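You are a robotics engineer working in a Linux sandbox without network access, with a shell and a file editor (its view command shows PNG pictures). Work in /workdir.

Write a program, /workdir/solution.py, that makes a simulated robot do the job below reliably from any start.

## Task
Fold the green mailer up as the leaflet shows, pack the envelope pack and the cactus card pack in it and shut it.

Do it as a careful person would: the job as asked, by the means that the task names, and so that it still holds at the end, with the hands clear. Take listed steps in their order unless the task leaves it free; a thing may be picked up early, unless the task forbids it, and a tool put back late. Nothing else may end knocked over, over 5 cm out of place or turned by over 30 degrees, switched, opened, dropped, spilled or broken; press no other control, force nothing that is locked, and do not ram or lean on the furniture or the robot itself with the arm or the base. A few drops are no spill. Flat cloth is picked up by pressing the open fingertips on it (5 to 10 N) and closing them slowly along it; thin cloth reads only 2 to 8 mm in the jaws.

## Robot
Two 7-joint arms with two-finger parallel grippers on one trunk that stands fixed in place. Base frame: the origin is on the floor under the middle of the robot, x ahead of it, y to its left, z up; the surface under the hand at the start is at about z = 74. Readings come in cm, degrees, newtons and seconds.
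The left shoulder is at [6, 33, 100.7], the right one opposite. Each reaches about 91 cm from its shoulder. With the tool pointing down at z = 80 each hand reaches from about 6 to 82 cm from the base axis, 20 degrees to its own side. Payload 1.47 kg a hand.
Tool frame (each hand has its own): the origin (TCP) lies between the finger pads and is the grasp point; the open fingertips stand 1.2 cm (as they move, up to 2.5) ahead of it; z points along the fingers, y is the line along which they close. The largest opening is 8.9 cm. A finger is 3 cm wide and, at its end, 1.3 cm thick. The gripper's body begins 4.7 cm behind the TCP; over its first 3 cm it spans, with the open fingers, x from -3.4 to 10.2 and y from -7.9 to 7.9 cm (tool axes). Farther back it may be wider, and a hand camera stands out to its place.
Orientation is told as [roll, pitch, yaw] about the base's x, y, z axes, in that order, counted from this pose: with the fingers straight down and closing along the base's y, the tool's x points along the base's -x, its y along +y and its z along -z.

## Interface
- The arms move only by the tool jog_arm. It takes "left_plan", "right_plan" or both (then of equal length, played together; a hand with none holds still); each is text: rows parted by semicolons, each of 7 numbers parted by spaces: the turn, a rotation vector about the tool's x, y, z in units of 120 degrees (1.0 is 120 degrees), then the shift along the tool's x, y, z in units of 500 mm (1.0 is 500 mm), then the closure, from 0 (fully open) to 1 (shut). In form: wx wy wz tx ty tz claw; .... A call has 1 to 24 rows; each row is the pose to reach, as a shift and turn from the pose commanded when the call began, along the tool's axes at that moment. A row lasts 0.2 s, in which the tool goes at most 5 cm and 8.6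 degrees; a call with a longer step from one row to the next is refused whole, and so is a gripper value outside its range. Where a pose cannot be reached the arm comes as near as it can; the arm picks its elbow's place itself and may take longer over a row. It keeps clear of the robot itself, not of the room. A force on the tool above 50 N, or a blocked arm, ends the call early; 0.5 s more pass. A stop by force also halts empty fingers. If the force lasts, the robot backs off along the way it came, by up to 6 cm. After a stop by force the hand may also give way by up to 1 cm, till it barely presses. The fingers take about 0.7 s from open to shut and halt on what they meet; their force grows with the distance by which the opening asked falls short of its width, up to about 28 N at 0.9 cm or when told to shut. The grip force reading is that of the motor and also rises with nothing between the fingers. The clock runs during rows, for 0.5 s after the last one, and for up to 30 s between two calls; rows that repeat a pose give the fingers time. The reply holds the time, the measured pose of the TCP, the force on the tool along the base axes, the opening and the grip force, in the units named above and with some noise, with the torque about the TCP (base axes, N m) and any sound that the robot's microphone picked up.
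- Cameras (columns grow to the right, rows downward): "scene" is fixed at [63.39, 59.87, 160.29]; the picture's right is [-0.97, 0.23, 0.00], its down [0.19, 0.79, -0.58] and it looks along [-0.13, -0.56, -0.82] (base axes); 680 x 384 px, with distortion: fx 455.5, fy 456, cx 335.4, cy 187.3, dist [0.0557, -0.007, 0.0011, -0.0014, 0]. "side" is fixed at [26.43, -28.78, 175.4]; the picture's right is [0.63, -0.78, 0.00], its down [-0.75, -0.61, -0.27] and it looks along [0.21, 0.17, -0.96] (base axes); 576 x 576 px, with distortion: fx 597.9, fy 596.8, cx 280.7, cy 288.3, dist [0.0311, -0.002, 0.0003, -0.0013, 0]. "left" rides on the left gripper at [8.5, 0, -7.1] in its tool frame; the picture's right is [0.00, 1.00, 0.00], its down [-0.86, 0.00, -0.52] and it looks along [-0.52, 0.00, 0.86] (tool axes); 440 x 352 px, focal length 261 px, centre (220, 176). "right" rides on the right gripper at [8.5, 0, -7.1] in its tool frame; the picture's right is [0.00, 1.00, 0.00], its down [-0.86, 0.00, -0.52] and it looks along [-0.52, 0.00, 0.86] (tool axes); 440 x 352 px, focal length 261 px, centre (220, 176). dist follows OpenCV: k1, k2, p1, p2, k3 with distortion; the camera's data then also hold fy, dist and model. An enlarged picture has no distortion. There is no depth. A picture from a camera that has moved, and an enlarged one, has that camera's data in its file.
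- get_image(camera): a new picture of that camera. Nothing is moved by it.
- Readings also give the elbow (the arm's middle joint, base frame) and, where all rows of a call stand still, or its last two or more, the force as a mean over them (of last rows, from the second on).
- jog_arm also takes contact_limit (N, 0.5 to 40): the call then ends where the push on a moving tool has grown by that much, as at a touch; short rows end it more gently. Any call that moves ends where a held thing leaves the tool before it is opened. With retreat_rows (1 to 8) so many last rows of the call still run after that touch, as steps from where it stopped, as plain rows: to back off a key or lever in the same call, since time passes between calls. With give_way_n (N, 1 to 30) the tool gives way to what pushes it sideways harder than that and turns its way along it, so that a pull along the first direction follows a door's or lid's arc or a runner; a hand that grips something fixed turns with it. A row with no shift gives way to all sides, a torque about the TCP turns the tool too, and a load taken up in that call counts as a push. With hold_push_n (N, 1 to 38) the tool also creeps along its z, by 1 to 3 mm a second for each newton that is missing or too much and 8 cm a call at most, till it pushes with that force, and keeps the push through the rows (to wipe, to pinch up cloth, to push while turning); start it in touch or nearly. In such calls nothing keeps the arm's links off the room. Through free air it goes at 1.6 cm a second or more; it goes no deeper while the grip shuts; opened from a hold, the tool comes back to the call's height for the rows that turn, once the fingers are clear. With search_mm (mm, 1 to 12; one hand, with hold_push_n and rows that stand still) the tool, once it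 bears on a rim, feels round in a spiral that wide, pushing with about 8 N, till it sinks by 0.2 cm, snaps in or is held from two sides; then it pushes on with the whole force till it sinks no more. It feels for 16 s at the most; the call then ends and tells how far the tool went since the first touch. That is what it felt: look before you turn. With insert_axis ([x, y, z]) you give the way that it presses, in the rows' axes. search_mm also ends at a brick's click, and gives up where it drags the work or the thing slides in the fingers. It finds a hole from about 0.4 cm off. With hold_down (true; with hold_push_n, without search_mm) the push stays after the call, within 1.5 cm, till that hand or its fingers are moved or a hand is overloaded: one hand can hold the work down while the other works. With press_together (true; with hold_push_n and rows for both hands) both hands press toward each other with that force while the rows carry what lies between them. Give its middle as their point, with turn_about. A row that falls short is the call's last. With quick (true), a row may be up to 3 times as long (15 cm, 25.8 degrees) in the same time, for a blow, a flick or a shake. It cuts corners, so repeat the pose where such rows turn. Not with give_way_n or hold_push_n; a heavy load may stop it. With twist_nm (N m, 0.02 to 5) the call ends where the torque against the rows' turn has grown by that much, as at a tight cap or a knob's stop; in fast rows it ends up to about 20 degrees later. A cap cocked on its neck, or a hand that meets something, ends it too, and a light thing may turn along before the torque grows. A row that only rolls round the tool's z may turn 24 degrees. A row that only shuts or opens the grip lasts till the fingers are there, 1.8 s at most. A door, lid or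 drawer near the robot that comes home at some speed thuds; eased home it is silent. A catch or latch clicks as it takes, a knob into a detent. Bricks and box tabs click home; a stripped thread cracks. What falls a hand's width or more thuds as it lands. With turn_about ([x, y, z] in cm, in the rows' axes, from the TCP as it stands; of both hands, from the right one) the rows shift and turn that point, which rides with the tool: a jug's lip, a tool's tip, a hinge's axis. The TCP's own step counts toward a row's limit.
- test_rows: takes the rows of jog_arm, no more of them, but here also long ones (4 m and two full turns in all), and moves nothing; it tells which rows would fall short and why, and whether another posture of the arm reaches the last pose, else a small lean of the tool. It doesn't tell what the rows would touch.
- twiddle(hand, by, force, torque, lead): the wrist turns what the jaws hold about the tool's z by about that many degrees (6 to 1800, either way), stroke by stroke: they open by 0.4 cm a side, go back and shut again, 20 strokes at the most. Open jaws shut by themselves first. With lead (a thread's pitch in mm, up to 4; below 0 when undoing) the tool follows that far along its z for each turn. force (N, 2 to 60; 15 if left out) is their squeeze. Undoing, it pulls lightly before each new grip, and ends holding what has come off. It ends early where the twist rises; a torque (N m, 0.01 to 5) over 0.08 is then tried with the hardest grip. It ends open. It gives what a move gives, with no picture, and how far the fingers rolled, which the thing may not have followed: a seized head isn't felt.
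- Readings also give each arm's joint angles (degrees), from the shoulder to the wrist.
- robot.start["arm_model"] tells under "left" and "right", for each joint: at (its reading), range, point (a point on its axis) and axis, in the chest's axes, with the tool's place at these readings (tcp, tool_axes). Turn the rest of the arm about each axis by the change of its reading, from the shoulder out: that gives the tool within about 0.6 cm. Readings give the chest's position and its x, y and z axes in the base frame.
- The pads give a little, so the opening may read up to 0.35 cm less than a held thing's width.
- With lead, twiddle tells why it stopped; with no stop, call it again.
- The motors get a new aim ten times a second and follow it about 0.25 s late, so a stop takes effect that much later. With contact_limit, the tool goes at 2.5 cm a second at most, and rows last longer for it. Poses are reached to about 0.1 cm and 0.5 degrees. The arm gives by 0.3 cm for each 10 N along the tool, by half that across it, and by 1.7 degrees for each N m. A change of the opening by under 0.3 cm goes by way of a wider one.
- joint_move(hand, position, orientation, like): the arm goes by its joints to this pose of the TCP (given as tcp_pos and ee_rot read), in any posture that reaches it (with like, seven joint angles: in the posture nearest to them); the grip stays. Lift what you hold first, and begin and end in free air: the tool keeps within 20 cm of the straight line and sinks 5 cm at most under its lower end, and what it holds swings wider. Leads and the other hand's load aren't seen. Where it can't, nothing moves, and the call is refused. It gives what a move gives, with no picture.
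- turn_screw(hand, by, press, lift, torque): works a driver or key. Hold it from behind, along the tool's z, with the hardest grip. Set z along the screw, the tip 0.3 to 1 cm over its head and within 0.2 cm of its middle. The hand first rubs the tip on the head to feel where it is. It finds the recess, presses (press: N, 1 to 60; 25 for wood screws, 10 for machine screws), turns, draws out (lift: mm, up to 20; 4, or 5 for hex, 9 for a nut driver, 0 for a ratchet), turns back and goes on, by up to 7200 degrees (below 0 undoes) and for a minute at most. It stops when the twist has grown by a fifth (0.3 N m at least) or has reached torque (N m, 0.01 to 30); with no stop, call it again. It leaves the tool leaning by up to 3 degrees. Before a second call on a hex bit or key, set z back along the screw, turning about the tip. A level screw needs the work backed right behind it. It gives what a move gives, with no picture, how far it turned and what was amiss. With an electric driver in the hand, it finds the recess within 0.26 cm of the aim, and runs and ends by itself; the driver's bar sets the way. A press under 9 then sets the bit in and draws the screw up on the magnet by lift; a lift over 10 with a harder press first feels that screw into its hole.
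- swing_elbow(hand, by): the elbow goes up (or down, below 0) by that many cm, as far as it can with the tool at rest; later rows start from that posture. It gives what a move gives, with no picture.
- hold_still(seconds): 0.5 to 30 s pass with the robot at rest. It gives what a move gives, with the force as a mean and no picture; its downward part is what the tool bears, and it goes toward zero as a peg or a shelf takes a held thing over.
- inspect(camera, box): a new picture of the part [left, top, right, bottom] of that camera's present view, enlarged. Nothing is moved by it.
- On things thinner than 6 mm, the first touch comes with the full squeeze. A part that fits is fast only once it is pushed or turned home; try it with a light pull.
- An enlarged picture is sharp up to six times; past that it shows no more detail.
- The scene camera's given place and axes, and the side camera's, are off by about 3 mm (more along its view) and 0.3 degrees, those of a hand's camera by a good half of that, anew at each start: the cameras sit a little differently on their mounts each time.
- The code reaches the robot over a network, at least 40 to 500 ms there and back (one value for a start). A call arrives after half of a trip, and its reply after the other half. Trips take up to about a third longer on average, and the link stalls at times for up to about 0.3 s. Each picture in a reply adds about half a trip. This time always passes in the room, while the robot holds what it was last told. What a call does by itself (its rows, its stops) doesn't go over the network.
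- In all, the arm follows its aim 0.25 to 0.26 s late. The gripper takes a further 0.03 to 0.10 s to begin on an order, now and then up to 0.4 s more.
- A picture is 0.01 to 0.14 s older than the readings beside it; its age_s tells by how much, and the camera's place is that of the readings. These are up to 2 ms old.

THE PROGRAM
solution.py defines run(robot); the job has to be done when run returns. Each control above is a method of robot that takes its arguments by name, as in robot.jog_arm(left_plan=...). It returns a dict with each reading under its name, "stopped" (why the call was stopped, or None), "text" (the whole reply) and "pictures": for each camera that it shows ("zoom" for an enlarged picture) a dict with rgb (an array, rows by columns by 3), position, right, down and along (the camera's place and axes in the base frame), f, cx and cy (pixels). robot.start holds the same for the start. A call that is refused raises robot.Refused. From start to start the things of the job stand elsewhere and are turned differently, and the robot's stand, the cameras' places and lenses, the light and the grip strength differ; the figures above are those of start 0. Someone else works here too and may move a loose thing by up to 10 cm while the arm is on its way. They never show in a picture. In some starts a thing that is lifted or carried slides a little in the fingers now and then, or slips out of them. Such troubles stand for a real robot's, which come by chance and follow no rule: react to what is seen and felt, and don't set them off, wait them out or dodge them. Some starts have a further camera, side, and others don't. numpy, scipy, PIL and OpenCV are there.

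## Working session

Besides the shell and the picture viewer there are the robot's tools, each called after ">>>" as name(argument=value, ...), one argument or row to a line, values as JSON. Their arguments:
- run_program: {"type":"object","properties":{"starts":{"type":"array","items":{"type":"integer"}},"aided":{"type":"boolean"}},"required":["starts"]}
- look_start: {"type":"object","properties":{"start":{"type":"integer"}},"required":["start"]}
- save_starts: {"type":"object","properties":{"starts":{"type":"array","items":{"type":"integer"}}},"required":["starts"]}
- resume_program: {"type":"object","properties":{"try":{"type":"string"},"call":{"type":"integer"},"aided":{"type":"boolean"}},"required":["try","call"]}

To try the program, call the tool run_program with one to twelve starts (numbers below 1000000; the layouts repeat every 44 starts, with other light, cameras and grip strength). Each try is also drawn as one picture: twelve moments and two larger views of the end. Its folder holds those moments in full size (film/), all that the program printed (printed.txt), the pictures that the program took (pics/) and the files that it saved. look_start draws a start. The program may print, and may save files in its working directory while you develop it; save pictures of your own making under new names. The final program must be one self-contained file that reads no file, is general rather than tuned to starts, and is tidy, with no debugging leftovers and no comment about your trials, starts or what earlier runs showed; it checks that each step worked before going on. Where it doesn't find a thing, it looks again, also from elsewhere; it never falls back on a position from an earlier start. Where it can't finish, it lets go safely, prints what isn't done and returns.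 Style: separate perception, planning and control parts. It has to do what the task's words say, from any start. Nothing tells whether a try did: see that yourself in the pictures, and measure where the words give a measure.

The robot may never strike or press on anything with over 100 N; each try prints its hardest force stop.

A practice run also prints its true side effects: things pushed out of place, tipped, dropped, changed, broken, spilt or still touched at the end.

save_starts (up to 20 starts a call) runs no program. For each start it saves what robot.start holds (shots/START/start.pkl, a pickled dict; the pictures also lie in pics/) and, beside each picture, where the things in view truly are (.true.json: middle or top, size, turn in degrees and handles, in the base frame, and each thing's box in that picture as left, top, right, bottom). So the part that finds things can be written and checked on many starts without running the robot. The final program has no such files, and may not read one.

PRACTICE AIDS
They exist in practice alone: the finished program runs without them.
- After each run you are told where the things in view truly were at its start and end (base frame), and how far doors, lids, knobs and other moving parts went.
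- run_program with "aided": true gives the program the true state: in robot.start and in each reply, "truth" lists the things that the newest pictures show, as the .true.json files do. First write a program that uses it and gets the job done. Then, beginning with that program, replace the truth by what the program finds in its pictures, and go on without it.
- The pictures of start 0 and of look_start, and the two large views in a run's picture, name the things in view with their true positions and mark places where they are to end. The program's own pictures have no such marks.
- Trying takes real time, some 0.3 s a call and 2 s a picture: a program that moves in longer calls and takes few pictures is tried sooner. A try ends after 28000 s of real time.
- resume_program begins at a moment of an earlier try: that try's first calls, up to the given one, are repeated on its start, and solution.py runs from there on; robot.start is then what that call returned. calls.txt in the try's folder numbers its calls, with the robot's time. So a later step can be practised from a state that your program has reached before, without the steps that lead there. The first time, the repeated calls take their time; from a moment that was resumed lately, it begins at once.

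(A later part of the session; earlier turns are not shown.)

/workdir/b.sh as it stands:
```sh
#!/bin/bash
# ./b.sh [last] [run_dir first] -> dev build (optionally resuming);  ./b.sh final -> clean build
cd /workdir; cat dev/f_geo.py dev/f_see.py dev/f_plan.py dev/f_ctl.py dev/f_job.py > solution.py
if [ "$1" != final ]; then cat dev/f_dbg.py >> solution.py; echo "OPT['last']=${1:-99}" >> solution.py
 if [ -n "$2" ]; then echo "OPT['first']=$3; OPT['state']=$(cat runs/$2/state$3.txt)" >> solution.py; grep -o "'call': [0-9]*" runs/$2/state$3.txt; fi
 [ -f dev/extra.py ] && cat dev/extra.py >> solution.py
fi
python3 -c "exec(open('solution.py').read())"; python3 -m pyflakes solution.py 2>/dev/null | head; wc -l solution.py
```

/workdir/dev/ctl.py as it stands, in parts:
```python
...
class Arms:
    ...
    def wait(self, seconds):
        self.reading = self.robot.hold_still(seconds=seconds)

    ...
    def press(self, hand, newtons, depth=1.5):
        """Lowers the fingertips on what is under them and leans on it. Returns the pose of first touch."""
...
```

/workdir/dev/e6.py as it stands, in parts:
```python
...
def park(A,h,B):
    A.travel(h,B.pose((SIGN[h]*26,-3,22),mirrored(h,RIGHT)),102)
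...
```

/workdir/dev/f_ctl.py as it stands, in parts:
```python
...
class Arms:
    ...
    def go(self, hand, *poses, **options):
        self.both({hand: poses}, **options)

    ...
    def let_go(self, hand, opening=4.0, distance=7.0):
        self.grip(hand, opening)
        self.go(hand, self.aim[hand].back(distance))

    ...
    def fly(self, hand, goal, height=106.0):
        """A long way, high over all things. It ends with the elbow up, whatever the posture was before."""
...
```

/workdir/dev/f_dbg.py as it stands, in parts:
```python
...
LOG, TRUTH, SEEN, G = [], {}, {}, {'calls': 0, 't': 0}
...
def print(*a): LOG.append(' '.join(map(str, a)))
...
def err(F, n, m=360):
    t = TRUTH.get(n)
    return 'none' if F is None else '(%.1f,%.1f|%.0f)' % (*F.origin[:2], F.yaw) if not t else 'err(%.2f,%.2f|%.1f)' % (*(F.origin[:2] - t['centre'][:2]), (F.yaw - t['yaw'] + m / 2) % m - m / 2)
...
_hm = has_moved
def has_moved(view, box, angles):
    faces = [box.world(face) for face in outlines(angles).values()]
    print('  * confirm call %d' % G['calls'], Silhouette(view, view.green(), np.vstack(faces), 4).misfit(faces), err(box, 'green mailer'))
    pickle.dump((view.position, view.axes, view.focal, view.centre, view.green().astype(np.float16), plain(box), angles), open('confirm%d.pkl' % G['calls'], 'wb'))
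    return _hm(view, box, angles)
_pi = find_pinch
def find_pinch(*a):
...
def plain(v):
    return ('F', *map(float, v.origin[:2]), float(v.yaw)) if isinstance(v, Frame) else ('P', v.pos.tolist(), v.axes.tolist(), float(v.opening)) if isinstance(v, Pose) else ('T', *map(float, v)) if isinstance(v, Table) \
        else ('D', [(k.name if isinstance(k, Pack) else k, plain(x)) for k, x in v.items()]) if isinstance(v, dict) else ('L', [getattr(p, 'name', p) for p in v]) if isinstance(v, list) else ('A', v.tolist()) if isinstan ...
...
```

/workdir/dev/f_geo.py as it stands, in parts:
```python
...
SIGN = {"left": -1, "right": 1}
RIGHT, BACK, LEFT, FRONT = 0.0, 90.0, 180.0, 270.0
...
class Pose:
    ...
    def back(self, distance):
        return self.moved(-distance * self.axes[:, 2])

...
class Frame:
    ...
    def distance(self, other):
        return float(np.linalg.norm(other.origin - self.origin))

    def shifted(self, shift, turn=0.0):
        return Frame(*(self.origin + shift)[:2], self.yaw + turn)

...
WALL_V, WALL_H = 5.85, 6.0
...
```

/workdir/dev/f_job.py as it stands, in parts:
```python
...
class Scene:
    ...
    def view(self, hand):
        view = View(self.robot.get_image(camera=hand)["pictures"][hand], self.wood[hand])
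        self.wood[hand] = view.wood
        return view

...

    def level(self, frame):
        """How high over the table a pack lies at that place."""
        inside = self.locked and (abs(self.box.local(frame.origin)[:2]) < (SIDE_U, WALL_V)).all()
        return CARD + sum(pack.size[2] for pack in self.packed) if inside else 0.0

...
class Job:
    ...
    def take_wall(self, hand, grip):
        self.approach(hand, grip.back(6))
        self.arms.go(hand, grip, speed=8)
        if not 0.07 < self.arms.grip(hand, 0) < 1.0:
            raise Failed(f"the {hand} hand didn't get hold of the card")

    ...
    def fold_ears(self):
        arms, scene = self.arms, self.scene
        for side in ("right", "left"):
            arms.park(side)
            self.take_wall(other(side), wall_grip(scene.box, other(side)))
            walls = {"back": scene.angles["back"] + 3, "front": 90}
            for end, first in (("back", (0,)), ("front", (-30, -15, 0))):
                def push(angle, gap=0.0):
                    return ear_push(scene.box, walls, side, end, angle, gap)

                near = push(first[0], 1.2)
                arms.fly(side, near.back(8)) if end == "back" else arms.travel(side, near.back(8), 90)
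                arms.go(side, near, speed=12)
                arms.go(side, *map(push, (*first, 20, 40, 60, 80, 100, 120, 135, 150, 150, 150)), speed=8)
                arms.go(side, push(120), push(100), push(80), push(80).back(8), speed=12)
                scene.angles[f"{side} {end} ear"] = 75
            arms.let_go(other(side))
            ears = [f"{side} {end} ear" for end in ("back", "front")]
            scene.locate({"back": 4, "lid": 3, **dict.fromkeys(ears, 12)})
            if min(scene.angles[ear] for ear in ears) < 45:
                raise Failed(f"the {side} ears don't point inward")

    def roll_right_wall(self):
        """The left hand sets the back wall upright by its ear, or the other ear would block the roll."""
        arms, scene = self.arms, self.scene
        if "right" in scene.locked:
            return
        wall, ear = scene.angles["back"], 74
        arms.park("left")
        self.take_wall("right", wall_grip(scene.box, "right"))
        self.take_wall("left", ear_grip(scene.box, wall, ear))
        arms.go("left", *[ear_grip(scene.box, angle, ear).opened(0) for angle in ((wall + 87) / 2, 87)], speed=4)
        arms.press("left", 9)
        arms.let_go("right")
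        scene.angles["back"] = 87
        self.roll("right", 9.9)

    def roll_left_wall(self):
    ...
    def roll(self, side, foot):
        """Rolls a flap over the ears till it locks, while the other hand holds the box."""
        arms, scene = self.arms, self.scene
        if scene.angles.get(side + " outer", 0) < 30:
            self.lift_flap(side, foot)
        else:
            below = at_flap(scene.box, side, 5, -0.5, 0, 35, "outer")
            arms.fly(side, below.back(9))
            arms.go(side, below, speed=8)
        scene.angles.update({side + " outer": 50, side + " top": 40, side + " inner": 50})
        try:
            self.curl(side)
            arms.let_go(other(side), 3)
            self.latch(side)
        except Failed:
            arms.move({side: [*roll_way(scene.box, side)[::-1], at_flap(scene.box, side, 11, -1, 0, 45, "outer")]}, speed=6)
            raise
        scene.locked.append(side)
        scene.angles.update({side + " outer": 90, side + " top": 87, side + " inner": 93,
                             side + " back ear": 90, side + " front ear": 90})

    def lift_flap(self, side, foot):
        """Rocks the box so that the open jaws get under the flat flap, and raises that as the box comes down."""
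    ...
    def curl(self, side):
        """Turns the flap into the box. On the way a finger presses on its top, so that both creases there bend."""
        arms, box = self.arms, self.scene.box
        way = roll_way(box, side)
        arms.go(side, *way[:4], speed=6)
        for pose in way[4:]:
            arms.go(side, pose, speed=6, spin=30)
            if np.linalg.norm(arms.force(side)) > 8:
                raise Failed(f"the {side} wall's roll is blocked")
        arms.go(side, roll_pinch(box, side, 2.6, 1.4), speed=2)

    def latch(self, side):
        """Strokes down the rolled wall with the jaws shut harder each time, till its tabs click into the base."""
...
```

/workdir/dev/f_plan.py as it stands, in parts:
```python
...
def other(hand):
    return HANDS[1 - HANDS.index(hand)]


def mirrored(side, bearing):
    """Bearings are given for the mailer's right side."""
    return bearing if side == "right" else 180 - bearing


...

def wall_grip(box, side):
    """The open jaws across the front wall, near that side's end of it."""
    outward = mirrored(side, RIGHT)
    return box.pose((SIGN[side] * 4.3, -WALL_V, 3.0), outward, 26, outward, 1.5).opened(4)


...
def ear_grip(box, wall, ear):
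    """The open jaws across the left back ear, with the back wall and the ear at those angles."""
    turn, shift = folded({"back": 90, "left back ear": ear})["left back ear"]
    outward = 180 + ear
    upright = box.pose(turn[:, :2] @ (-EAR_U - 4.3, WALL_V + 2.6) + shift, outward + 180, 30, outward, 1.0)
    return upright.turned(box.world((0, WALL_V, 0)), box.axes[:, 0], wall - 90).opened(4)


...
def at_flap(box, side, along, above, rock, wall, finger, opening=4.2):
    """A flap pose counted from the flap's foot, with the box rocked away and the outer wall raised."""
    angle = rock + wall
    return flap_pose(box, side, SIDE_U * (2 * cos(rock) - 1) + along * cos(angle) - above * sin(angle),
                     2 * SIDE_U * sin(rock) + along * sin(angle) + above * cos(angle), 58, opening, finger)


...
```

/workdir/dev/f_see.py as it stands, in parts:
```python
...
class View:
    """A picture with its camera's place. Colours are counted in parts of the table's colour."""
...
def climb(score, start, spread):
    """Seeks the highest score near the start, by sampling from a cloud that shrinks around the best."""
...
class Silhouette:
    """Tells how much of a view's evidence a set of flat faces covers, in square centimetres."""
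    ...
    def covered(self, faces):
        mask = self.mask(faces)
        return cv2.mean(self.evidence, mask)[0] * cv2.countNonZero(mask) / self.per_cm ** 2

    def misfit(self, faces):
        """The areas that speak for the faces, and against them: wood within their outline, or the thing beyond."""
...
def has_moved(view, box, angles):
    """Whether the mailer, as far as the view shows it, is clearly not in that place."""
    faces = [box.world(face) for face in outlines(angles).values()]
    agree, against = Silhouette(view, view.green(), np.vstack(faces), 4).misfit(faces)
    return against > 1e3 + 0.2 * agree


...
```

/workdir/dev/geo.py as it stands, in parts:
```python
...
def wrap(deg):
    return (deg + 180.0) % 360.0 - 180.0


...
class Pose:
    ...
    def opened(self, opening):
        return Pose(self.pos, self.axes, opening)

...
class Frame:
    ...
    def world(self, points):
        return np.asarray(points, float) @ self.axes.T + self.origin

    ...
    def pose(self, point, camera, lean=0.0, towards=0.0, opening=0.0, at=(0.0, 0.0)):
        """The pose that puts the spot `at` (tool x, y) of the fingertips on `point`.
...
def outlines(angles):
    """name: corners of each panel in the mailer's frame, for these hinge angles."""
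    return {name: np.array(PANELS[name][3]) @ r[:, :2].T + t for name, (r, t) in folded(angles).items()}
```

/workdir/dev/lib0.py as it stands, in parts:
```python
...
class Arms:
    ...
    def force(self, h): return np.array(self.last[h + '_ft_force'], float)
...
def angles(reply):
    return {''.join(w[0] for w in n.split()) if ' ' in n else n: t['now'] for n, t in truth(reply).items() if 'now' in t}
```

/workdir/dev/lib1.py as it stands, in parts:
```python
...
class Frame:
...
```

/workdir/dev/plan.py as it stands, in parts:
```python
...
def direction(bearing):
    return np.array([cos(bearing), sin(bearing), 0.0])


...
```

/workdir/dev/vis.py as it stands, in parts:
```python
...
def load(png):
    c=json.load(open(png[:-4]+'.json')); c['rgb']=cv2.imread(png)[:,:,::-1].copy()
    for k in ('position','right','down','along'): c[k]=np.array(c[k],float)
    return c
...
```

```bash
cd /workdir; cat > dev/cal2.py <<'E'
import pickle,glob,time
exec(''.join(open(f'/workdir/dev/f_{n}.py').read() for n in ('geo','see','plan')))
np.set_printoptions(precision=2,suppress=True,linewidth=200)
def gain(v,g,box,ang):
    shape=list(outlines(ang).values())
    def faces(p):
        fr=Frame(*p); return [fr.world(x) for x in shape]
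    st=(*box.origin[:2],box.yaw)
    T=Silhouette(v,g,np.vstack(faces(st)),12)
    p=climb(lambda p:T.covered(faces(p)),st,(3,3,6))
    return T.covered(faces(p))-T.covered(faces(st)), np.hypot(*(p-st)[:2]), p[2]-st[2]
for f in sorted(glob.glob('/workdir/runs/048_start[68]/confirm*.pkl')+glob.glob('/workdir/runs/048_start10/confirm*.pkl')+glob.glob('/workdir/runs/047_start[017]/confirm*.pkl'),key=lambda f:(f.split('/')[-2],int(re.findall(r'\d+',f)[-1]))):
    pos,axes,foc,cen,green,b,ang=pickle.load(open(f,'rb'))
    v=View.__new__(View); v.position,v.axes,v.focal,v.centre=pos,axes,foc,cen; g=green.astype(np.float32); B=Frame(*b[1:])
    t=time.time(); r=gain(v,g,B,ang); o='%s %s %.1fs gain %.0f d%.1f y%.0f'%(f.split('/')[-2][4:],f.split('/')[-1][7:-4],time.time()-t,*r)
    if 'start10' in f:
      for d in (2,4,8):
        q=[gain(v,g,B.shifted(d*direction(k)),ang)[0] for k in range(0,360,90)]; o+=' | %d: %.0f %.0f'%(d,min(q),np.median(q))
    print(o)
E
python3 dev/cal2.py
```

```text
start10 90 2.1s gain 11 d0.3 y0 | 2: 20 75 | 4: 22 157 | 8: 66 235
start10 128 1.6s gain 3 d3.7 y8 | 2: 1 8 | 4: 2 20 | 8: 6 136
start10 159 1.6s gain 4 d0.4 y0 | 2: 10 26 | 4: 25 52 | 8: 48 120
start10 176 1.5s gain 2 d0.1 y0 | 2: 35 62 | 4: 56 107 | 8: 51 260
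start10 204 1.4s gain 2 d0.1 y-0 | 2: 14 54 | 4: 24 113 | 8: 39 263
start10 232 1.3s gain 2 d0.1 y-0 | 2: 13 49 | 4: 21 107 | 8: 35 245
start10 238 1.7s gain 5 d0.3 y1 | 2: 59 67 | 4: 91 119 | 8: 135 232
start10 336 1.6s gain 3 d0.2 y-0 | 2: 47 59 | 4: 52 87 | 8: 44 108
start10 380 0.9s gain 1 d0.1 y-0 | 2: 48 59 | 4: 55 89 | 8: 46 144
start10 397 0.5s gain 1 d0.3 y0 | 2: 5 25 | 4: 9 51 | 8: 13 104
start6 62 0.7s gain 32 d0.5 y-0
start6 100 0.9s gain 3 d4.2 y14
start6 131 0.8s gain 1 d0.2 y-0
start6 148 0.8s gain 3 d0.2 y0
start6 176 1.1s gain 2 d0.1 y-0
start6 204 1.3s gain 1 d0.3 y-0
start6 210 1.5s gain 12 d0.3 y0
start6 289 1.6s gain 10 d0.4 y0
start6 310 1.6s gain 7 d0.3 y1
start6 327 1.2s gain 2 d0.8 y-1
start8 85 1.3s gain 21 d0.4 y0
start8 125 1.6s gain 3 d0.2 y1
start8 155 1.5s gain 3 d0.4 y0
start8 172 1.5s gain 0 d0.1 y0
start8 200 1.5s gain 1 d0.1 y-0
start8 228 1.4s gain 6 d0.4 y-0
start8 234 1.6s gain 6 d0.3 y0
```

```bash
cd /workdir; python3 - <<'E'
import re
def sub(f,a,b,n=1):
    s=open(f).read(); assert s.count(a)>=1,(f,a); open(f,'w').write(s.replace(a,b) if n==0 else s.replace(a,b,n))
sub('dev/f_see.py','''    """Whether the mailer, as far as the view shows it, is clearly not in that place."""
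    faces = [box.world(face) for face in outlines(angles).values()]
    agree, against = Silhouette(view, view.green(), np.vstack(faces), 4).misfit(faces)
    return against > 1e3 + 0.2 * agree
''','''    """Whether the mailer, as far as the view shows it, fits clearly better in another place."""
    shape = outlines(angles).values()

    def faces(frame):
        return [frame.world(face) for face in shape]

    test = Silhouette(view, view.green(), np.vstack(faces(box)), 12)
    best = Frame(*climb(lambda place: test.covered(faces(Frame(*place))), (*box.origin[:2], box.yaw), (3, 3, 6)))
    return (test.covered(faces(best)) > test.covered(faces(box)) + 12
            and (best.distance(box) > 1.3 or abs(wrap(best.yaw - box.yaw)) > 5))
''')
sub('dev/f_dbg.py','''    faces = [box.world(face) for face in outlines(angles).values()]
    print('  * confirm call %d' % G['calls'], Silhouette(view, view.green(), np.vstack(faces), 4).misfit(faces), err(box, 'green mailer'))
    pickle.dump((view.position, view.axes, view.focal, view.centre, view.green().astype(np.float16), plain(box), angles), open('confirm%d.pkl' % G['calls'], 'wb'))
    return _hm(view, box, angles)
''','''    m = _hm(view, box, angles)
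    print('  * confirm call %d' % G['calls'], 'MOVED' if m else '', err(box, 'green mailer'))
    if m: pickle.dump((view.position, view.axes, view.focal, view.centre, view.green().astype(np.float16), plain(box), angles), open('confirm%d.pkl' % G['calls'], 'wb'))
    return m
''')
sub('dev/f_plan.py','''def wall_grip(box, side):
    """The open jaws across the front wall, near that side's end of it."""
    outward = mirrored(side, RIGHT)
    return box.pose((SIGN[side] * 4.3, -WALL_V, 3.0), outward, 26, outward, 1.5).opened(4)
''','''def wall_grip(box, side, out=4.3):
    """The open jaws across the front wall, that far to the side of its middle."""
    outward = mirrored(side, RIGHT)
    return box.pose((SIGN[side] * out, -WALL_V, 3.0), outward, 26, outward, 1.5).opened(4)
''')
sub('dev/f_job.py','''        for side in ("right", "left"):
            arms.park(side)
            self.take_wall(other(side), wall_grip(scene.box, other(side)))
''','''        for side in ("right", "left"):
            ears = [f"{side} {end} ear" for end in ("back", "front")]
            if min(scene.angles.get(ear, 0) for ear in ears) > 55:
                continue
            arms.park(side)
            self.take_wall(other(side), wall_grip(scene.box, other(side)))
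''')
sub('dev/f_job.py','''            for end, first in (("back", (0,)), ("front", (-30, -15, 0))):
''','''            for end, first, seconds, settled in (("back", (0,), 0.5, 75), ("front", (-30, -15, 0), 20, 85)):
''')
sub('dev/f_job.py','''                arms.go(side, push(120), push(100), push(80), push(80).back(8), speed=12)
                scene.angles[f"{side} {end} ear"] = 75
            arms.let_go(other(side))
            ears = [f"{side} {end} ear" for end in ("back", "front")]
''','''                arms.wait(seconds)
                arms.go(side, push(120), push(100), push(80), push(80).back(8), speed=12)
                scene.angles[f"{side} {end} ear"] = settled
            arms.let_go(other(side))
''')
sub('dev/f_job.py','''        self.take_wall("right", wall_grip(scene.box, "right"))
        self.take_wall("left", ear_grip(scene.box, wall, ear))
        arms.go("left", *[ear_grip(scene.box, angle, ear).opened(0) for angle in ((wall + 87) / 2, 87)], speed=4)
        arms.press("left", 9)
        arms.let_go("right")
        scene.angles["back"] = 87
        self.roll("right", 9.9)
''','''        self.take_wall("right", wall_grip(scene.box, "right", 2.7 if scene.is_raised("right") else 4.3))
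        self.take_wall("left", ear_grip(scene.box, wall, ear))
        arms.go("left", *[ear_grip(scene.box, angle, ear).opened(0) for angle in ((wall + 88.5) / 2, 88.5)], speed=4)
        arms.press("left", 9)
        arms.let_go("right")
        scene.angles["back"] = 88
        self.roll("right", 9.9)
        arms.let_go("left", 3)
''')
sub('dev/f_job.py','''        if scene.angles.get(side + " outer", 0) < 30:
            self.lift_flap(side, foot)
        else:
            below = at_flap(scene.box, side, 5, -0.5, 0, 35, "outer")
            arms.fly(side, below.back(9))
            arms.go(side, below, speed=8)
''','''        if scene.is_raised(side):
            below = at_flap(scene.box, side, 5, -0.5, 0, 35, "outer")
            arms.fly(side, below.back(9))
            arms.go(side, below, speed=8)
        else:
            self.lift_flap(side, foot)
''')
sub('dev/f_job.py','''            arms.let_go(other(side), 3)
            self.latch(side)
''','''            if scene.locked:
                arms.let_go(other(side), 3)
            self.latch(side)
''')
sub('dev/f_job.py','''    def level(self, frame):''','''    def is_raised(self, side):
        return self.angles.get(side + " outer", 0) > 30

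    def level(self, frame):''')
sub('dev/f_job.py','''"""Turns the flap into the box. On the way a finger presses on its top, so that both creases there bend."""''','''"""Turns the raised flap over the ears and down into the box."""''')
sub('dev/f_job.py','np.linalg.norm(arms.force(side)) > 8:','np.linalg.norm(arms.force(side)) > 14:')
E
./b.sh
```

```text
1708 solution.py
```

>>> run_program(
  starts=[8,12,9,11],
  aided=true,
)

```text
start 8: the program ran to its end; ended at 1123 s after 553 calls; force stops 0; side effects: none; picture: runs/058_start8/film.png
truly, at the start (base frame, cm): green mailer middle [62.2, 20.2, 74.1], turned -79.0 degrees; envelope pack middle [70.1, -18.9, 74.8], turned -143.0 degrees; green mailer inside top [62.6, 20.3, 74.2], turned -79.0 degrees; cactus card pack middle [57.6, -24.2, 74.9], turned -114.0 degrees; green mailer front wall middle [53.5, 18.6, 74.1], turned to 0.0 degrees (shut 90.0, open 0.0); green mailer left front ear middle [51.5, 29.8, 74.1], turned to -0.0 degrees (shut 90.0, open 0.0); tea towel middle [60.5, -54.8, 74.1]; green mailer right front ear middle [55.8, 7.4, 74.1], turned to -0.0 degrees (shut 90.0, open 0.0); green mailer left outer wall middle [59.9, 32.1, 74.1], turned to -0.0 degrees (shut 90.0, open 0.0); green mailer left wall top middle [59.3, 35.3, 74.1], turned to 0.0 degrees (shut 90.0, open 0.0); green mailer left inner wall middle [58.7, 38.4, 74.1], turned to 0.0 degrees (shut 90.0, open 0.0); green mailer right outer wall middle [64.4, 8.3, 74.1], turned to -0.0 degrees (shut 90.0, open 0.0); green mailer right wall top middle [65.0, 5.1, 74.1], turned to 0.0 degrees (shut 90.0, open 0.0); green mailer back wall middle [70.9, 21.9, 74.1], turned to -0.0 degrees (shut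 90.0, open 0.0); green mailer left back ear middle [68.6, 33.1, 74.1], turned to 0.0 degrees (shut 90.0, open 0.0); green mailer right inner wall middle [65.6, 2.0, 74.1], turned to 0.0 degrees (shut 90.0, open 0.0)
truly, at the end (base frame, cm): green mailer middle [59.8, 8.2, 74.1], turned -59.0 degrees; envelope pack middle [60.2, 9.4, 75.0], turned 32.0 degrees; green mailer inside top [60.1, 8.4, 74.2], turned -59.0 degrees; cactus card pack middle [60.4, 9.4, 76.7], turned 31.0 degrees; green mailer left wall top middle [55.2, 15.9, 80.1], turned to 88.5 degrees (shut 90.0, open 0.0); green mailer left lid wing middle [55.4, 14.6, 81.0], turned to 103.2 degrees (shut 90.0, open 0.0); green mailer left front ear middle [52.5, 14.2, 76.9], turned to 89.5 degrees (shut 90.0, open 0.0); green mailer left outer wall middle [55.1, 16.1, 77.1], turned to 89.6 degrees (shut 90.0, open 0.0); green mailer left inner wall middle [55.4, 15.6, 77.2], turned to 90.8 degrees (shut 90.0, open 0.0); green mailer left back ear middle [58.0, 17.5, 76.9], turned to 89.5 degrees (shut 90.0, open 0.0); green mailer tuck flap middle [53.9, 4.7, 86.4], turned to 12.9 degrees (shut 90.0, open 0.0); tea towel middle [60.5, -54.8, 74.1]
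truly, parts that move: green mailer front wall turns from 90 (shut) to 0 (open) degrees: 0 at the start, 0 to 0 on the way, 0 at the end; green mailer left front ear turns from 90 (shut) to 0 (open) degrees: -0 at the start, -0 to -0 on the way, 0 at the end; green mailer right front ear turns from 90 (shut) to 0 (open) degrees: -0 at the start, -0 to -0 on the way, 0 at the end; green mailer left outer wall turns from 90 (shut) to 0 (open) degrees: -0 at the start, -0 to -0 on the way, 0 at the end; green mailer left wall top turns from 90 (shut) to 0 (open) degrees: 0 at the start, 0 to 0 on the way, 0 at the end; green mailer left inner wall turns from 90 (shut) to 0 (open) degrees: 0 at the start, 0 to 0 on the way, 0 at the end; green mailer right outer wall turns from 90 (shut) to 0 (open) degrees: -0 at the start, -0 to -0 on the way, 0 at the end; green mailer right wall top turns from 90 (shut) to 0 (open) degrees: 0 at the start, 0 to 0 on the way, -0 at the end
Not done from shutting the lid on: the lid isn't shut

start 12: the program ran to its end; ended at 2001 s after 910 calls; force stops 1, the hardest at 50 N; side effects: none; picture: runs/058_start12/film.png
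truly, at the start (base frame, cm): green mailer middle [57.0, 29.0, 74.2], turned -119.0 degrees; envelope pack middle [63.5, -4.6, 74.8], turned -167.0 degrees; green mailer inside top [57.3, 28.8, 74.3], turned -119.0 degrees; cactus card pack middle [60.5, -16.9, 74.9], turned 134.0 degrees; green mailer front wall middle [49.2, 33.3, 74.2], turned to -0.0 degrees (shut 90.0, open 0.0); green mailer right front ear middle [43.8, 23.2, 74.1], turned to 0.3 degrees (shut 90.0, open 0.0); green mailer left front ear middle [54.8, 43.2, 74.4], turned to -0.0 degrees (shut 90.0, open 0.0); green mailer right outer wall middle [51.1, 18.4, 74.1], turned to 0.7 degrees (shut 90.0, open 0.0); green mailer right wall top middle [49.6, 15.6, 74.1], turned to -0.0 degrees (shut 90.0, open 0.0); green mailer right inner wall middle [48.1, 12.8, 74.1], turned to -0.0 degrees (shut 90.0, open 0.0); green mailer left outer wall middle [62.8, 39.6, 74.3], turned to -0.1 degrees (shut 90.0, open 0.0); green mailer left wall top middle [64.3, 42.5, 74.4], turned to -0.0 degrees (shut 90.0, open 0.0); green mailer back wall middle [64.7, 24.8, 74.2], turned to 0.1 degrees (shut 90.0, open 0.0); green mailer right back ear middle [59.1, 14.8, 74.1], turned to 1.0 degrees (shut 90.0, open 0.0); green mailer left inner wall middle [65.8, 45.3, 74.4], turned to -0.0 degrees (shut 90.0, open 0.0); green mailer left back ear middle [70.1, 34.9, 74.3], turned to -0.0 degrees (shut 90.0, open 0.0)
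truly, at the end (base frame, cm): green mailer middle [53.4, 2.5, 74.1], turned -90.0 degrees; envelope pack middle [63.7, -26.2, 74.8], turned -90.0 degrees; green mailer inside top [53.8, 2.5, 74.2], turned -90.0 degrees; cactus card pack middle [50.7, -26.3, 74.9], turned 90.0 degrees; green mailer left front ear middle [50.1, 11.4, 77.0], turned to 89.5 degrees (shut 90.0, open 0.0); green mailer left inner wall middle [53.4, 11.2, 77.2], turned to 91.8 degrees (shut 90.0, open 0.0); green mailer left wall top middle [53.4, 11.4, 80.1], turned to 88.6 degrees (shut 90.0, open 0.0); green mailer left outer wall middle [53.4, 11.6, 77.1], turned to 89.6 degrees (shut 90.0, open 0.0); green mailer left back ear middle [56.9, 11.4, 77.1], turned to 89.5 degrees (shut 90.0, open 0.0); green mailer right wall top middle [53.5, -6.4, 80.1], turned to 89.4 degrees (shut 90.0, open 0.0); green mailer right front ear middle [50.2, -6.4, 77.0], turned to 89.5 degrees (shut 90.0, open 0.0); green mailer right inner wall middle [53.5, -6.1, 77.2], turned to 90.9 degrees (shut 90.0, open 0.0); green mailer right outer wall middle [53.5, -6.6, 77.1], turned to 89.6 degrees (shut 90.0, open 0.0); green mailer front wall middle [47.5, 2.5, 77.1], turned to 89.4 degrees (shut 90.0, open 0.0); green mailer right back ear middle [57.0, -6.3, 77.1], turned to 89.5 degrees (shut 90.0, open 0.0); green mailer right lid wing middle [60.7, -8.0, 85.9], turned to 0.8 degrees (shut 90.0, open 0.0)
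truly, parts that move: green mailer front wall turns from 90 (shut) to 0 (open) degrees: -0 at the start, -0 to -0 on the way, -0 at the end; green mailer right front ear turns from 90 (shut) to 0 (open) degrees: 0.3 at the start, 0.3 to 0.6 on the way, 0.6 at the end; green mailer left front ear turns from 90 (shut) to 0 (open) degrees: -0 at the start, -0 to -0 on the way, -0 at the end; green mailer right outer wall turns from 90 (shut) to 0 (open) degrees: 0.7 at the start, 0.6 to 0.7 on the way, 0.6 at the end; green mailer right wall top turns from 90 (shut) to 0 (open) degrees: -0 at the start, -0 to 0.1 on the way, 0.1 at the end; green mailer right inner wall turns from 90 (shut) to 0 (open) degrees: -0 at the start, -0 to -0 on the way, -0 at the end; green mailer left outer wall turns from 90 (shut) to 0 (open) degrees: -0.1 at the start, -0.1 to -0.1 on the way, -0.1 at the end; green mailer left wall top turns from 90 (shut) to 0 (open) degrees: -0 at the start, -0 to -0 on the way, -0 at the end
CRASH g:1626 < _call:990 < move:858 < both:873 < go:878 < let_go:887 < roll_left_wall:1431 < g:1693 < attempt:1128 < run:1588 < run:1704 TimeoutError('dev time limit')

start 9: the program ran to its end; ended at 950 s after 434 calls; force stops 0; side effects: none; picture: runs/058_start9/film.png
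truly, at the start (base frame, cm): green mailer middle [50.6, 24.8, 74.1], turned -61.0 degrees; envelope pack middle [47.2, -15.6, 74.8], turned 44.0 degrees; green mailer inside top [51.0, 25.0, 74.2], turned -61.0 degrees; cactus card pack middle [60.2, -2.8, 74.9], turned 18.0 degrees; green mailer right front ear middle [48.5, 10.6, 74.1], turned to -0.0 degrees (shut 90.0, open 0.0); green mailer front wall middle [42.9, 20.6, 74.1], turned to 0.0 degrees (shut 90.0, open 0.0); green mailer left outer wall middle [44.8, 35.4, 74.1], turned to -0.0 degrees (shut 90.0, open 0.0); green mailer left front ear middle [37.5, 30.6, 74.1], turned to -0.0 degrees (shut 90.0, open 0.0); green mailer right inner wall middle [59.5, 8.5, 74.1], turned to 0.0 degrees (shut 90.0, open 0.0); green mailer left wall top middle [43.3, 38.2, 74.1], turned to 0.0 degrees (shut 90.0, open 0.0); green mailer back wall middle [58.4, 29.0, 74.1], turned to -0.0 degrees (shut 90.0, open 0.0); green mailer left back ear middle [52.8, 39.0, 74.1], turned to 0.0 degrees (shut 90.0, open 0.0); green mailer right wall top middle [58.0, 11.3, 74.1], turned to 0.0 degrees (shut 90.0, open 0.0); green mailer left inner wall middle [41.7, 41.0, 74.1], turned to 0.0 degrees (shut 90.0, open 0.0); green mailer right outer wall middle [56.4, 14.2, 74.1], turned to -0.0 degrees (shut 90.0, open 0.0); green mailer right back ear middle [63.7, 18.9, 74.1], turned to 0.0 degrees (shut 90.0, open 0.0)
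truly, at the end (base frame, cm): green mailer middle [49.9, 4.5, 74.1], turned -92.0 degrees; envelope pack middle [50.1, 4.5, 75.0], turned 177.0 degrees; green mailer inside top [50.3, 4.5, 74.2], turned -92.0 degrees; cactus card pack middle [49.9, 4.5, 76.7], turned 176.0 degrees; green mailer left wall top middle [50.3, 13.4, 80.1], turned to 88.1 degrees (shut 90.0, open 0.0); green mailer left front ear middle [47.0, 13.5, 77.0], turned to 89.5 degrees (shut 90.0, open 0.0); tea towel middle [55.5, -49.8, 74.1]; green mailer left outer wall middle [50.3, 13.6, 77.1], turned to 89.5 degrees (shut 90.0, open 0.0); green mailer left inner wall middle [50.3, 13.1, 77.2], turned to 91.2 degrees (shut 90.0, open 0.0); green mailer left back ear middle [53.7, 13.2, 77.1], turned to 89.5 degrees (shut 90.0, open 0.0); green mailer front wall middle [44.0, 4.7, 77.1], turned to 88.9 degrees (shut 90.0, open 0.0); green mailer right wall top middle [49.6, -4.4, 80.1], turned to 88.7 degrees (shut 90.0, open 0.0); green mailer tuck flap middle [44.5, 4.7, 77.0], turned to 83.3 degrees (shut 90.0, open 0.0)
truly, parts that move: green mailer right front ear turns from 90 (shut) to 0 (open) degrees: -0 at the start, -0 to -0 on the way, -0 at the end; green mailer front wall turns from 90 (shut) to 0 (open) degrees: 0 at the start, 0 to 0 on the way, -0 at the end; green mailer left outer wall turns from 90 (shut) to 0 (open) degrees: -0 at the start, -0 to -0 on the way, 0 at the end; green mailer left front ear turns from 90 (shut) to 0 (open) degrees: -0 at the start, -0 to -0 on the way, -0 at the end; green mailer right inner wall turns from 90 (shut) to 0 (open) degrees: 0 at the start, 0 to 0 on the way, 0 at the end; green mailer left wall top turns from 90 (shut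) to 0 (open) degrees: 0 at the start, 0 to 0 on the way, -0 at the end; green mailer back wall turns from 90 (shut) to 0 (open) degrees: -0 at the start, -0 to -0 on the way, -0 at the end; green mailer left back ear turns from 90 (shut) to 0 (open) degrees: 0 at the start, 0 to 0 on the way, 0 at the end
The mailer is folded, packed and shut.

start 11: the program ran to its end; ended at 1691 s after 774 calls; force stops 1, the hardest at 50 N; side effects: none; picture: runs/058_start11/film.png
truly, at the start (base frame, cm): green mailer middle [59.4, 13.9, 74.2], turned -117.0 degrees; envelope pack middle [50.2, -14.4, 74.8], turned 69.0 degrees; green mailer inside top [59.8, 13.7, 74.3], turned -117.0 degrees; cactus card pack middle [64.6, -23.8, 74.9], turned -85.0 degrees; green mailer front wall middle [51.6, 17.9, 74.2], turned to 0.0 degrees (shut 90.0, open 0.0); green mailer right front ear middle [46.5, 7.6, 74.1], turned to 0.4 degrees (shut 90.0, open 0.0); green mailer left front ear middle [56.8, 28.0, 74.3], turned to -0.0 degrees (shut 90.0, open 0.0); green mailer right outer wall middle [54.0, 3.1, 74.1], turned to 0.4 degrees (shut 90.0, open 0.0); green mailer right wall top middle [52.5, 0.2, 74.1], turned to 0.1 degrees (shut 90.0, open 0.0); green mailer right inner wall middle [51.1, -2.6, 74.1], turned to 0.0 degrees (shut 90.0, open 0.0); green mailer left outer wall middle [64.9, 24.7, 74.3], turned to -0.1 degrees (shut 90.0, open 0.0); tea towel middle [65.5, -59.8, 74.1]; green mailer left wall top middle [66.3, 27.6, 74.3], turned to -0.0 degrees (shut 90.0, open 0.0); green mailer back wall middle [67.3, 9.9, 74.2], turned to 0.1 degrees (shut 90.0, open 0.0); green mailer right back ear middle [62.0, -0.2, 74.1], turned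 to 0.1 degrees (shut 90.0, open 0.0); green mailer left inner wall middle [67.8, 30.4, 74.4], turned to -0.0 degrees (shut 90.0, open 0.0)
truly, at the end (base frame, cm): green mailer middle [59.6, 5.6, 74.1], turned -66.0 degrees; envelope pack middle [59.5, 8.0, 75.0], turned -156.0 degrees; green mailer inside top [59.9, 5.8, 74.2], turned -66.0 degrees; cactus card pack middle [59.7, 8.5, 76.7], turned 24.0 degrees; green mailer left wall top middle [55.9, 13.7, 80.1], turned to 87.7 degrees (shut 90.0, open 0.0); green mailer left lid wing middle [56.6, 12.7, 81.6], turned to 103.2 degrees (shut 90.0, open 0.0); green mailer left front ear middle [53.0, 12.4, 76.9], turned to 89.5 degrees (shut 90.0, open 0.0); green mailer left outer wall middle [55.9, 13.9, 77.1], turned to 89.6 degrees (shut 90.0, open 0.0); green mailer left inner wall middle [56.1, 13.4, 77.2], turned to 91.6 degrees (shut 90.0, open 0.0); green mailer left back ear middle [59.1, 15.1, 77.1], turned to 89.5 degrees (shut 90.0, open 0.0); green mailer tuck flap middle [54.3, 3.2, 86.9], turned to 26.2 degrees (shut 90.0, open 0.0)
truly, parts that move: green mailer front wall turns from 90 (shut) to 0 (open) degrees: 0 at the start, 0 to 0 on the way, 0 at the end; green mailer right front ear turns from 90 (shut) to 0 (open) degrees: 0.4 at the start, 0.4 to 0.5 on the way, 0.5 at the end; green mailer left front ear turns from 90 (shut) to 0 (open) degrees: -0 at the start, -0 to -0 on the way, -0 at the end; green mailer right outer wall turns from 90 (shut) to 0 (open) degrees: 0.4 at the start, 0.1 to 0.5 on the way, 0.1 at the end; green mailer right wall top turns from 90 (shut) to 0 (open) degrees: 0.1 at the start, 0.1 to 0.2 on the way, 0.2 at the end; green mailer right inner wall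 turns from 90 (shut) to 0 (open) degrees: 0 at the start, 0 to 0 on the way, 0 at the end; green mailer left outer wall turns from 90 (shut) to 0 (open) degrees: -0.1 at the start, -0.1 to -0.1 on the way, -0.1 at the end; green mailer left wall top turns from 90 (shut) to 0 (open) degrees: -0 at the start, -0 to -0 on the way, -0 at the end
Not done from shutting the lid on: the lid isn't shut
```

```bash
cd /workdir; for s in 8 12 9 11; do echo == $s; grep "####\|!!!!\|REFUS\|MOVED" runs/058_start$s/log.txt | cut -c1-200; done
```

```text
== 8
#### 0 finding the things call 0 t=0
#### 1 making room call 6 t=9
#### 2 laying out the blank call 38 t=59
#### 3 raising the back wall call 68 t=118
#### 4 raising the front wall call 106 t=206
#### 5 turning the mailer to the robot call 130 t=272
#### 6 folding the ears in call 153 t=313
#### 7 rolling the right wall call 213 t=454
#### 8 rolling the left wall call 253 t=524
#### 9 packing call 285 t=578
#### 10 shutting the lid call 330 t=650
!!!! shut_lid:1582 Failed("the lid isn't shut")
#### 10 shutting the lid call 387 t=766
!!!! shut_lid:1582 Failed("the lid isn't shut")
#### 10 shutting the lid call 443 t=886
!!!! shut_lid:1582 Failed("the lid isn't shut")
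#### 10 shutting the lid call 502 t=1006
!!!! shut_lid:1582 Failed("the lid isn't shut")
== 12
#### 0 finding the things call 0 t=0
#### 1 making room call 6 t=10
#### 2 laying out the blank call 63 t=96
#### 3 raising the back wall call 700 t=1561
#### 4 raising the front wall call 740 t=1652
#### 5 turning the mailer to the robot call 763 t=1717
#### 6 folding the ears in call 786 t=1756
#### 7 rolling the right wall call 846 t=1894
#### 8 rolling the left wall call 887 t=1963
!!!! g:1626 < _call:990 < move:858 < both:873 < go:878 < let_go:887 < roll_left_wall:1431 TimeoutError('dev time limit')
== 9
#### 0 finding the things call 0 t=0
#### 1 making room call 6 t=11
!!!! both:875 < go:878 < travel:911 < carry:1193 < make_room:1167 Failed('the right arm was stopped: stopped in row 11 (right hand): the held thing left the tool; the commanded pose is now the measure
#### 1 making room call 35 t=66
#### 2 laying out the blank call 54 t=98
#### 3 raising the back wall call 82 t=157
#### 4 raising the front wall call 121 t=257
#### 5 turning the mailer to the robot call 144 t=326
#### 6 folding the ears in call 167 t=371
#### 7 rolling the right wall call 227 t=524
!!!! curl:1476 < roll:1445 < roll_right_wall:1420 Failed("the right wall's roll is blocked")
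#### 7 rolling the right wall call 274 t=614
#### 8 rolling the left wall call 310 t=684
#### 9 packing call 342 t=744
#### 10 shutting the lid call 387 t=828
#### 11 end call 430 t=942
== 11
#### 0 finding the things call 0 t=0
#### 1 making room call 6 t=8
  REFUSED joint_move it found no way there; nothing moved
#### 2 laying out the blank call 51 t=73
#### 3 raising the back wall call 250 t=629
#### 4 raising the front wall call 289 t=717
!!!! both:875 < go:878 < raise_front_wall:1347 Failed('the right arm was stopped: stopped in row 3 (left hand): the force on the tool passed its limit at 50 N (the readings are from after the stop); t
#### 4 raising the front wall call 319 t=767
#### 5 turning the mailer to the robot call 345 t=838
#### 6 folding the ears in call 368 t=877
#### 7 rolling the right wall call 428 t=1016
#### 8 rolling the left wall call 472 t=1091
#### 9 packing call 508 t=1150
#### 10 shutting the lid call 553 t=1223
!!!! shut_lid:1582 Failed("the lid isn't shut")
#### 10 shutting the lid call 610 t=1338
!!!! shut_lid:1582 Failed("the lid isn't shut")
#### 10 shutting the lid call 666 t=1454
!!!! shut_lid:1582 Failed("the lid isn't shut")
#### 10 shutting the lid call 724 t=1576
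!!!! shut_lid:1582 Failed("the lid isn't shut")
```

```bash
cd /workdir; awk '/#### 10/{c++} c==1' runs/058_start8/log.txt | cut -c1-230; echo; awk '/#### 10/{c++} c==1' runs/058_start11/log.txt | cut -c1-230;  echo; awk '/#### 10/{c++} c==1' runs/058_start9/log.txt | cut -c1-230
```

```text
#### 10 shutting the lid call 330 t=650
  * confirm call 335  err(0.20,0.07|0.1)
336 662s shut_lid:1544 L(-7.2,7.8,13.6)w4.0 
337 663s shut_lid:1545 L(-7.2,7.7,13.6)w0.2 
341 669s shut_lid:1547 R(5.0,12.2,20.6)w0.0 
342 673s shut_lid:1548 L(-7.1,7.8,13.5)w0.7F(3,-4,1) R(5.5,9.3,18.0)w0.0F(0,4,3) GM(48.2,6.3,74.1|-110) EP(48.9,6.3,75.0|-21) CCP(48.6,6.4,76.7|-21) llw=19 tf=18 
343 675s shut_lid:1549 R(14.5,6.0,25.0)w0.0 GM(50.5,3.4,74.1|-90) EP(50.5,3.8,75.0|3) CCP(50.4,3.8,76.7|6) llw=1 tf=6 
344 677s shut_lid:1550 R(11.9,12.3,12.4)w4.4 
345 681s shut_lid:1550 R(5.5,7.5,13.2)w0.6F(-0,-2,-0) rlw=172 
346 682s shut_lid:1551 L(-7.3,7.3,13.6)w3.0 llw=4 
347 684s shut_lid:1552 L(-17.3,7.9,17.6)w4.0 
348 686s shut_lid:1553 L(-12.1,11.8,12.4)w4.4 
349 690s shut_lid:1553 L(-5.7,7.5,13.3)w0.6 llw=172 
350 693s shut_lid:1565 L(-5.7,1.0,11.2)w0.6 R(5.5,1.0,11.2)w0.6 lid=47 
351 695s shut_lid:1566 R(5.6,1.4,11.7)w2.0 
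352 697s shut_lid:1567 R(15.9,-1.4,13.8)w2.0 rlw=103 
354 702s shut_lid:1568 R(-2.0,-6.8,24.1)w2.0 CCP(50.6,3.6,76.7|9) 
355 703s shut_lid:1568 R(-1.7,-7.1,17.0)w0.0F(1,-2,2) EP(50.8,3.7,75.0|6) 
356 707s shut_lid:1570 L(-5.6,-0.8,8.6)w0.6F(-0,2,-0) R(-2.4,-7.0,7.8)w0.0F(1,-3,0) GM(52.0,3.7,74.3|-78/1) EP(51.8,4.1,75.2|16/1) CCP(51.7,4.1,76.9|19/1) lid=72 tf=77 
357 710s shut_lid:1572 R(-0.1,-3.0,10.7)w0.0F(-1,1,4) tf=47 
358 711s shut_lid:1573 L(-5.4,-0.4,9.2)w2.0F(2,-0,-2) R(-0.2,-3.1,10.7)w0.0F(-1,1,2) 
359 714s shut_lid:1574 L(-14.3,-1.5,10.3)w2.0 GM(51.2,5.4,74.1|-80) EP(51.2,6.1,75.0|12) CCP(51.1,6.1,76.7|15) llw=103 
360 716s shut_lid:1575 R(1.5,-3.9,7.7)w0.0 lid=89 
361 717s shut_lid:1576 R(1.6,-3.9,7.4)w0.0 tf=33 
363 719s shut_lid:1576 R(1.6,-3.7,7.3)w0.0F(0,-1,4) tf=30 
366 723s shut_lid:1576 R(1.6,-3.8,7.2)w0.0F(1,-2,4) tf=27 
367 724s shut_lid:1576 R(1.6,-3.9,7.1)w0.0F(0,-2,5) tf=22 
368 740s shut_lid:1577 R(1.7,-3.9,7.1)w0.0F(0,-1,5) 
369 742s shut_lid:1578 R(1.6,-3.9,16.8)w0.0 lid=58 tf=36 
  * fit call 377 v2 s2 err(-0.10,-0.04|-0.6) q0.000 lid 59/58 tuck 39/36 
!!!! shut_lid:1582 Failed("the lid isn't shut")
  * fit call 387 v2 s2 err(0.21,-0.01|-0.7) q0.000 back 89/87 lid 56/58 tuck 40/36 lw 91/103 rw 99/103 

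#### 10 shutting the lid call 553 t=1223
  * confirm call 558  err(-0.11,0.03|0.3)
559 1235s shut_lid:1544 L(-7.2,7.3,13.6)w4.0 
560 1236s shut_lid:1545 L(-7.2,7.4,13.6)w0.2F(-0,1,2) 
564 1242s shut_lid:1547 L(-7.3,7.3,13.7)w0.2F(2,0,3) R(5.3,11.5,20.5)w0.0 
565 1245s shut_lid:1548 L(-7.2,7.5,13.5)w0.6F(3,-4,2) R(5.3,9.0,17.9)w0.0F(-0,4,4) GM(50.9,6.0,74.1|-110) EP(51.7,6.0,75.0|159) CCP(51.2,6.2,76.7|-22) tf=17 llw=19 
566 1247s shut_lid:1549 R(14.4,5.5,24.9)w0.0 GM(53.5,3.4,74.1|-90) EP(53.5,4.1,75.0|177) CCP(53.6,3.4,76.7|8) tf=3 llw=1 
567 1250s shut_lid:1550 R(11.4,11.9,12.6)w4.4 
568 1254s shut_lid:1550 R(5.4,7.1,13.3)w0.7 rlw=172 
569 1255s shut_lid:1551 L(-7.3,7.2,13.6)w3.0 llw=4 
570 1257s shut_lid:1552 L(-17.3,7.6,17.5)w4.0 
571 1259s shut_lid:1553 L(-12.2,11.4,12.5)w4.4 
572 1263s shut_lid:1553 L(-5.7,7.2,13.5)w0.6 llw=172 
573 1267s shut_lid:1565 L(-5.9,1.0,11.3)w0.6F(-0,-0,3) R(5.5,1.0,11.2)w0.7 lid=47 
574 1267s shut_lid:1566 L(-5.9,1.0,11.3)w0.6F(0,-0,3) R(5.5,1.0,11.6)w2.0 
575 1269s shut_lid:1567 L(-5.9,0.9,11.2)w0.6F(0,-1,2) R(15.8,-1.3,13.7)w2.0 rlw=103 
578 1276s shut_lid:1568 R(-1.8,-7.1,17.2)w0.0F(1,-2,2) GM(54.0,3.2,74.1|-88) EP(54.0,4.0,75.0|179) CCP(54.1,3.3,76.7|9) 
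579 1280s shut_lid:1570 L(-5.7,-0.7,8.5)w0.6F(1,3,1) R(-2.5,-7.0,7.9)w0.0F(0,-3,1) GM(54.9,3.6,74.3|-79/1) EP(54.8,4.4,75.2|-172/1) CCP(55.0,3.8,76.9|19/1) lid=72 tf=76 
580 1283s shut_lid:1572 R(-0.2,-3.0,10.7)w0.0 tf=48 
581 1283s shut_lid:1573 L(-5.4,-0.6,9.1)w2.0F(1,-0,-2) 
582 1286s shut_lid:1574 L(-14.9,-2.0,10.3)w2.0 GM(54.2,5.0,74.1|-82) EP(54.3,6.2,75.0|-177) CCP(54.5,5.5,76.7|14) llw=103 
583 1288s shut_lid:1575 R(1.3,-3.9,7.6)w0.0 lid=88 
584 1289s shut_lid:1576 R(1.1,-3.8,7.4)w0.0 tf=36 
587 1293s shut_lid:1576 R(1.0,-3.6,7.2)w0.0F(-0,-1,4) tf=31 
589 1295s shut_lid:1576 R(1.0,-3.6,7.1)w0.0F(0,-0,4) tf=28 
590 1296s shut_lid:1576 R(1.2,-3.8,7.2)w0.0F(1,-1,5) tf=25 
591 1312s shut_lid:1577 R(1.2,-3.8,7.1)w0.0F(0,-1,5) 
592 1314s shut_lid:1578 R(1.1,-3.8,16.8)w0.0 lid=58 tf=36 
  * fit call 600 v2 s2 err(-0.40,0.18|-0.4) q0.000 lid 60/58 tuck 37/36 
!!!! shut_lid:1582 Failed("the lid isn't shut")
  * fit call 610 v2 s2 err(-0.17,0.15|0.0) q0.000 back 88/88 lid 58/58 tuck 37/36 lw 91/103 rw 95/103 

#### 10 shutting the lid call 387 t=828
  * confirm call 392  err(0.10,-0.15|-1.3)
393 844s shut_lid:1544 L(-6.8,7.0,13.7)w3.9 
394 846s shut_lid:1545 L(-6.8,7.0,13.8)w0.2 
398 852s shut_lid:1547 R(5.5,10.9,20.9)w0.0 
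399 856s shut_lid:1548 L(-6.7,7.3,13.6)w0.5F(3,-0,0) R(5.7,6.3,18.6)w0.0F(0,3,20) GM(48.2,5.2,74.2|-106/1) EP(48.7,4.9,75.1|163/1) CCP(48.5,5.0,76.8|162/1) llw=10 tf=110 
400 858s shut_lid:1549 R(14.7,5.0,24.8)w0.0 GM(49.4,4.0,74.1|-97) EP(49.6,3.8,75.0|173) CCP(49.4,3.9,76.7|172) llw=1 tf=58 
401 861s shut_lid:1550 R(12.2,11.9,13.0)w4.4 
402 865s shut_lid:1550 R(6.0,6.8,13.4)w0.6 rlw=172 
403 867s shut_lid:1551 L(-6.8,7.1,13.5)w3.0 
404 869s shut_lid:1552 L(-16.4,7.4,17.7)w4.0 
405 871s shut_lid:1553 L(-11.8,11.6,12.7)w4.4 
406 875s shut_lid:1553 L(-5.3,6.9,13.3)w0.7 llw=172 
407 879s shut_lid:1565 L(-5.4,1.1,11.2)w0.7F(-2,1,-0) R(6.0,1.2,11.2)w0.6F(2,-1,3) lid=48 
408 880s shut_lid:1566 R(6.0,1.5,11.6)w2.0 rlw=167 
409 882s shut_lid:1567 R(16.3,-1.1,13.9)w2.0 rlw=103 
413 893s shut_lid:1570 L(-5.4,-0.6,8.8)w0.7F(-3,2,6) R(-1.6,-6.2,7.8)w0.0F(1,-3,0) GM(50.1,3.8,74.4|-91/2) EP(50.1,3.7,75.3|179/2) CCP(49.9,3.8,77.0|178/2) lid=71 tf=98 
414 897s shut_lid:1572 R(0.1,-2.3,10.7)w0.0F(1,0,2) 
415 898s shut_lid:1573 L(-5.4,-0.2,9.1)w2.1F(1,-1,-3) 
416 901s shut_lid:1574 L(-15.3,-2.5,10.3)w2.1 GM(50.0,4.5,74.1|-92) EP(50.1,4.4,75.0|178) CCP(49.9,4.5,76.7|177) llw=103 
417 903s shut_lid:1575 R(0.8,-3.3,7.6)w0.0 lid=90 tf=88 
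418 906s shut_lid:1576 R(0.9,-3.2,6.4)w0.0 lid=96 tf=83 
421 924s shut_lid:1577 R(0.9,-3.2,6.4)w0.0F(1,-0,5) 
422 927s shut_lid:1578 R(0.8,-3.4,16.1)w0.0 
  * fit call 430 v2 s2 err(0.17,0.02|-0.5) q0.000 lid 92/96 tuck 91/83 
#### 11 end call 430 t=942
The mailer is folded, packed and shut.
```

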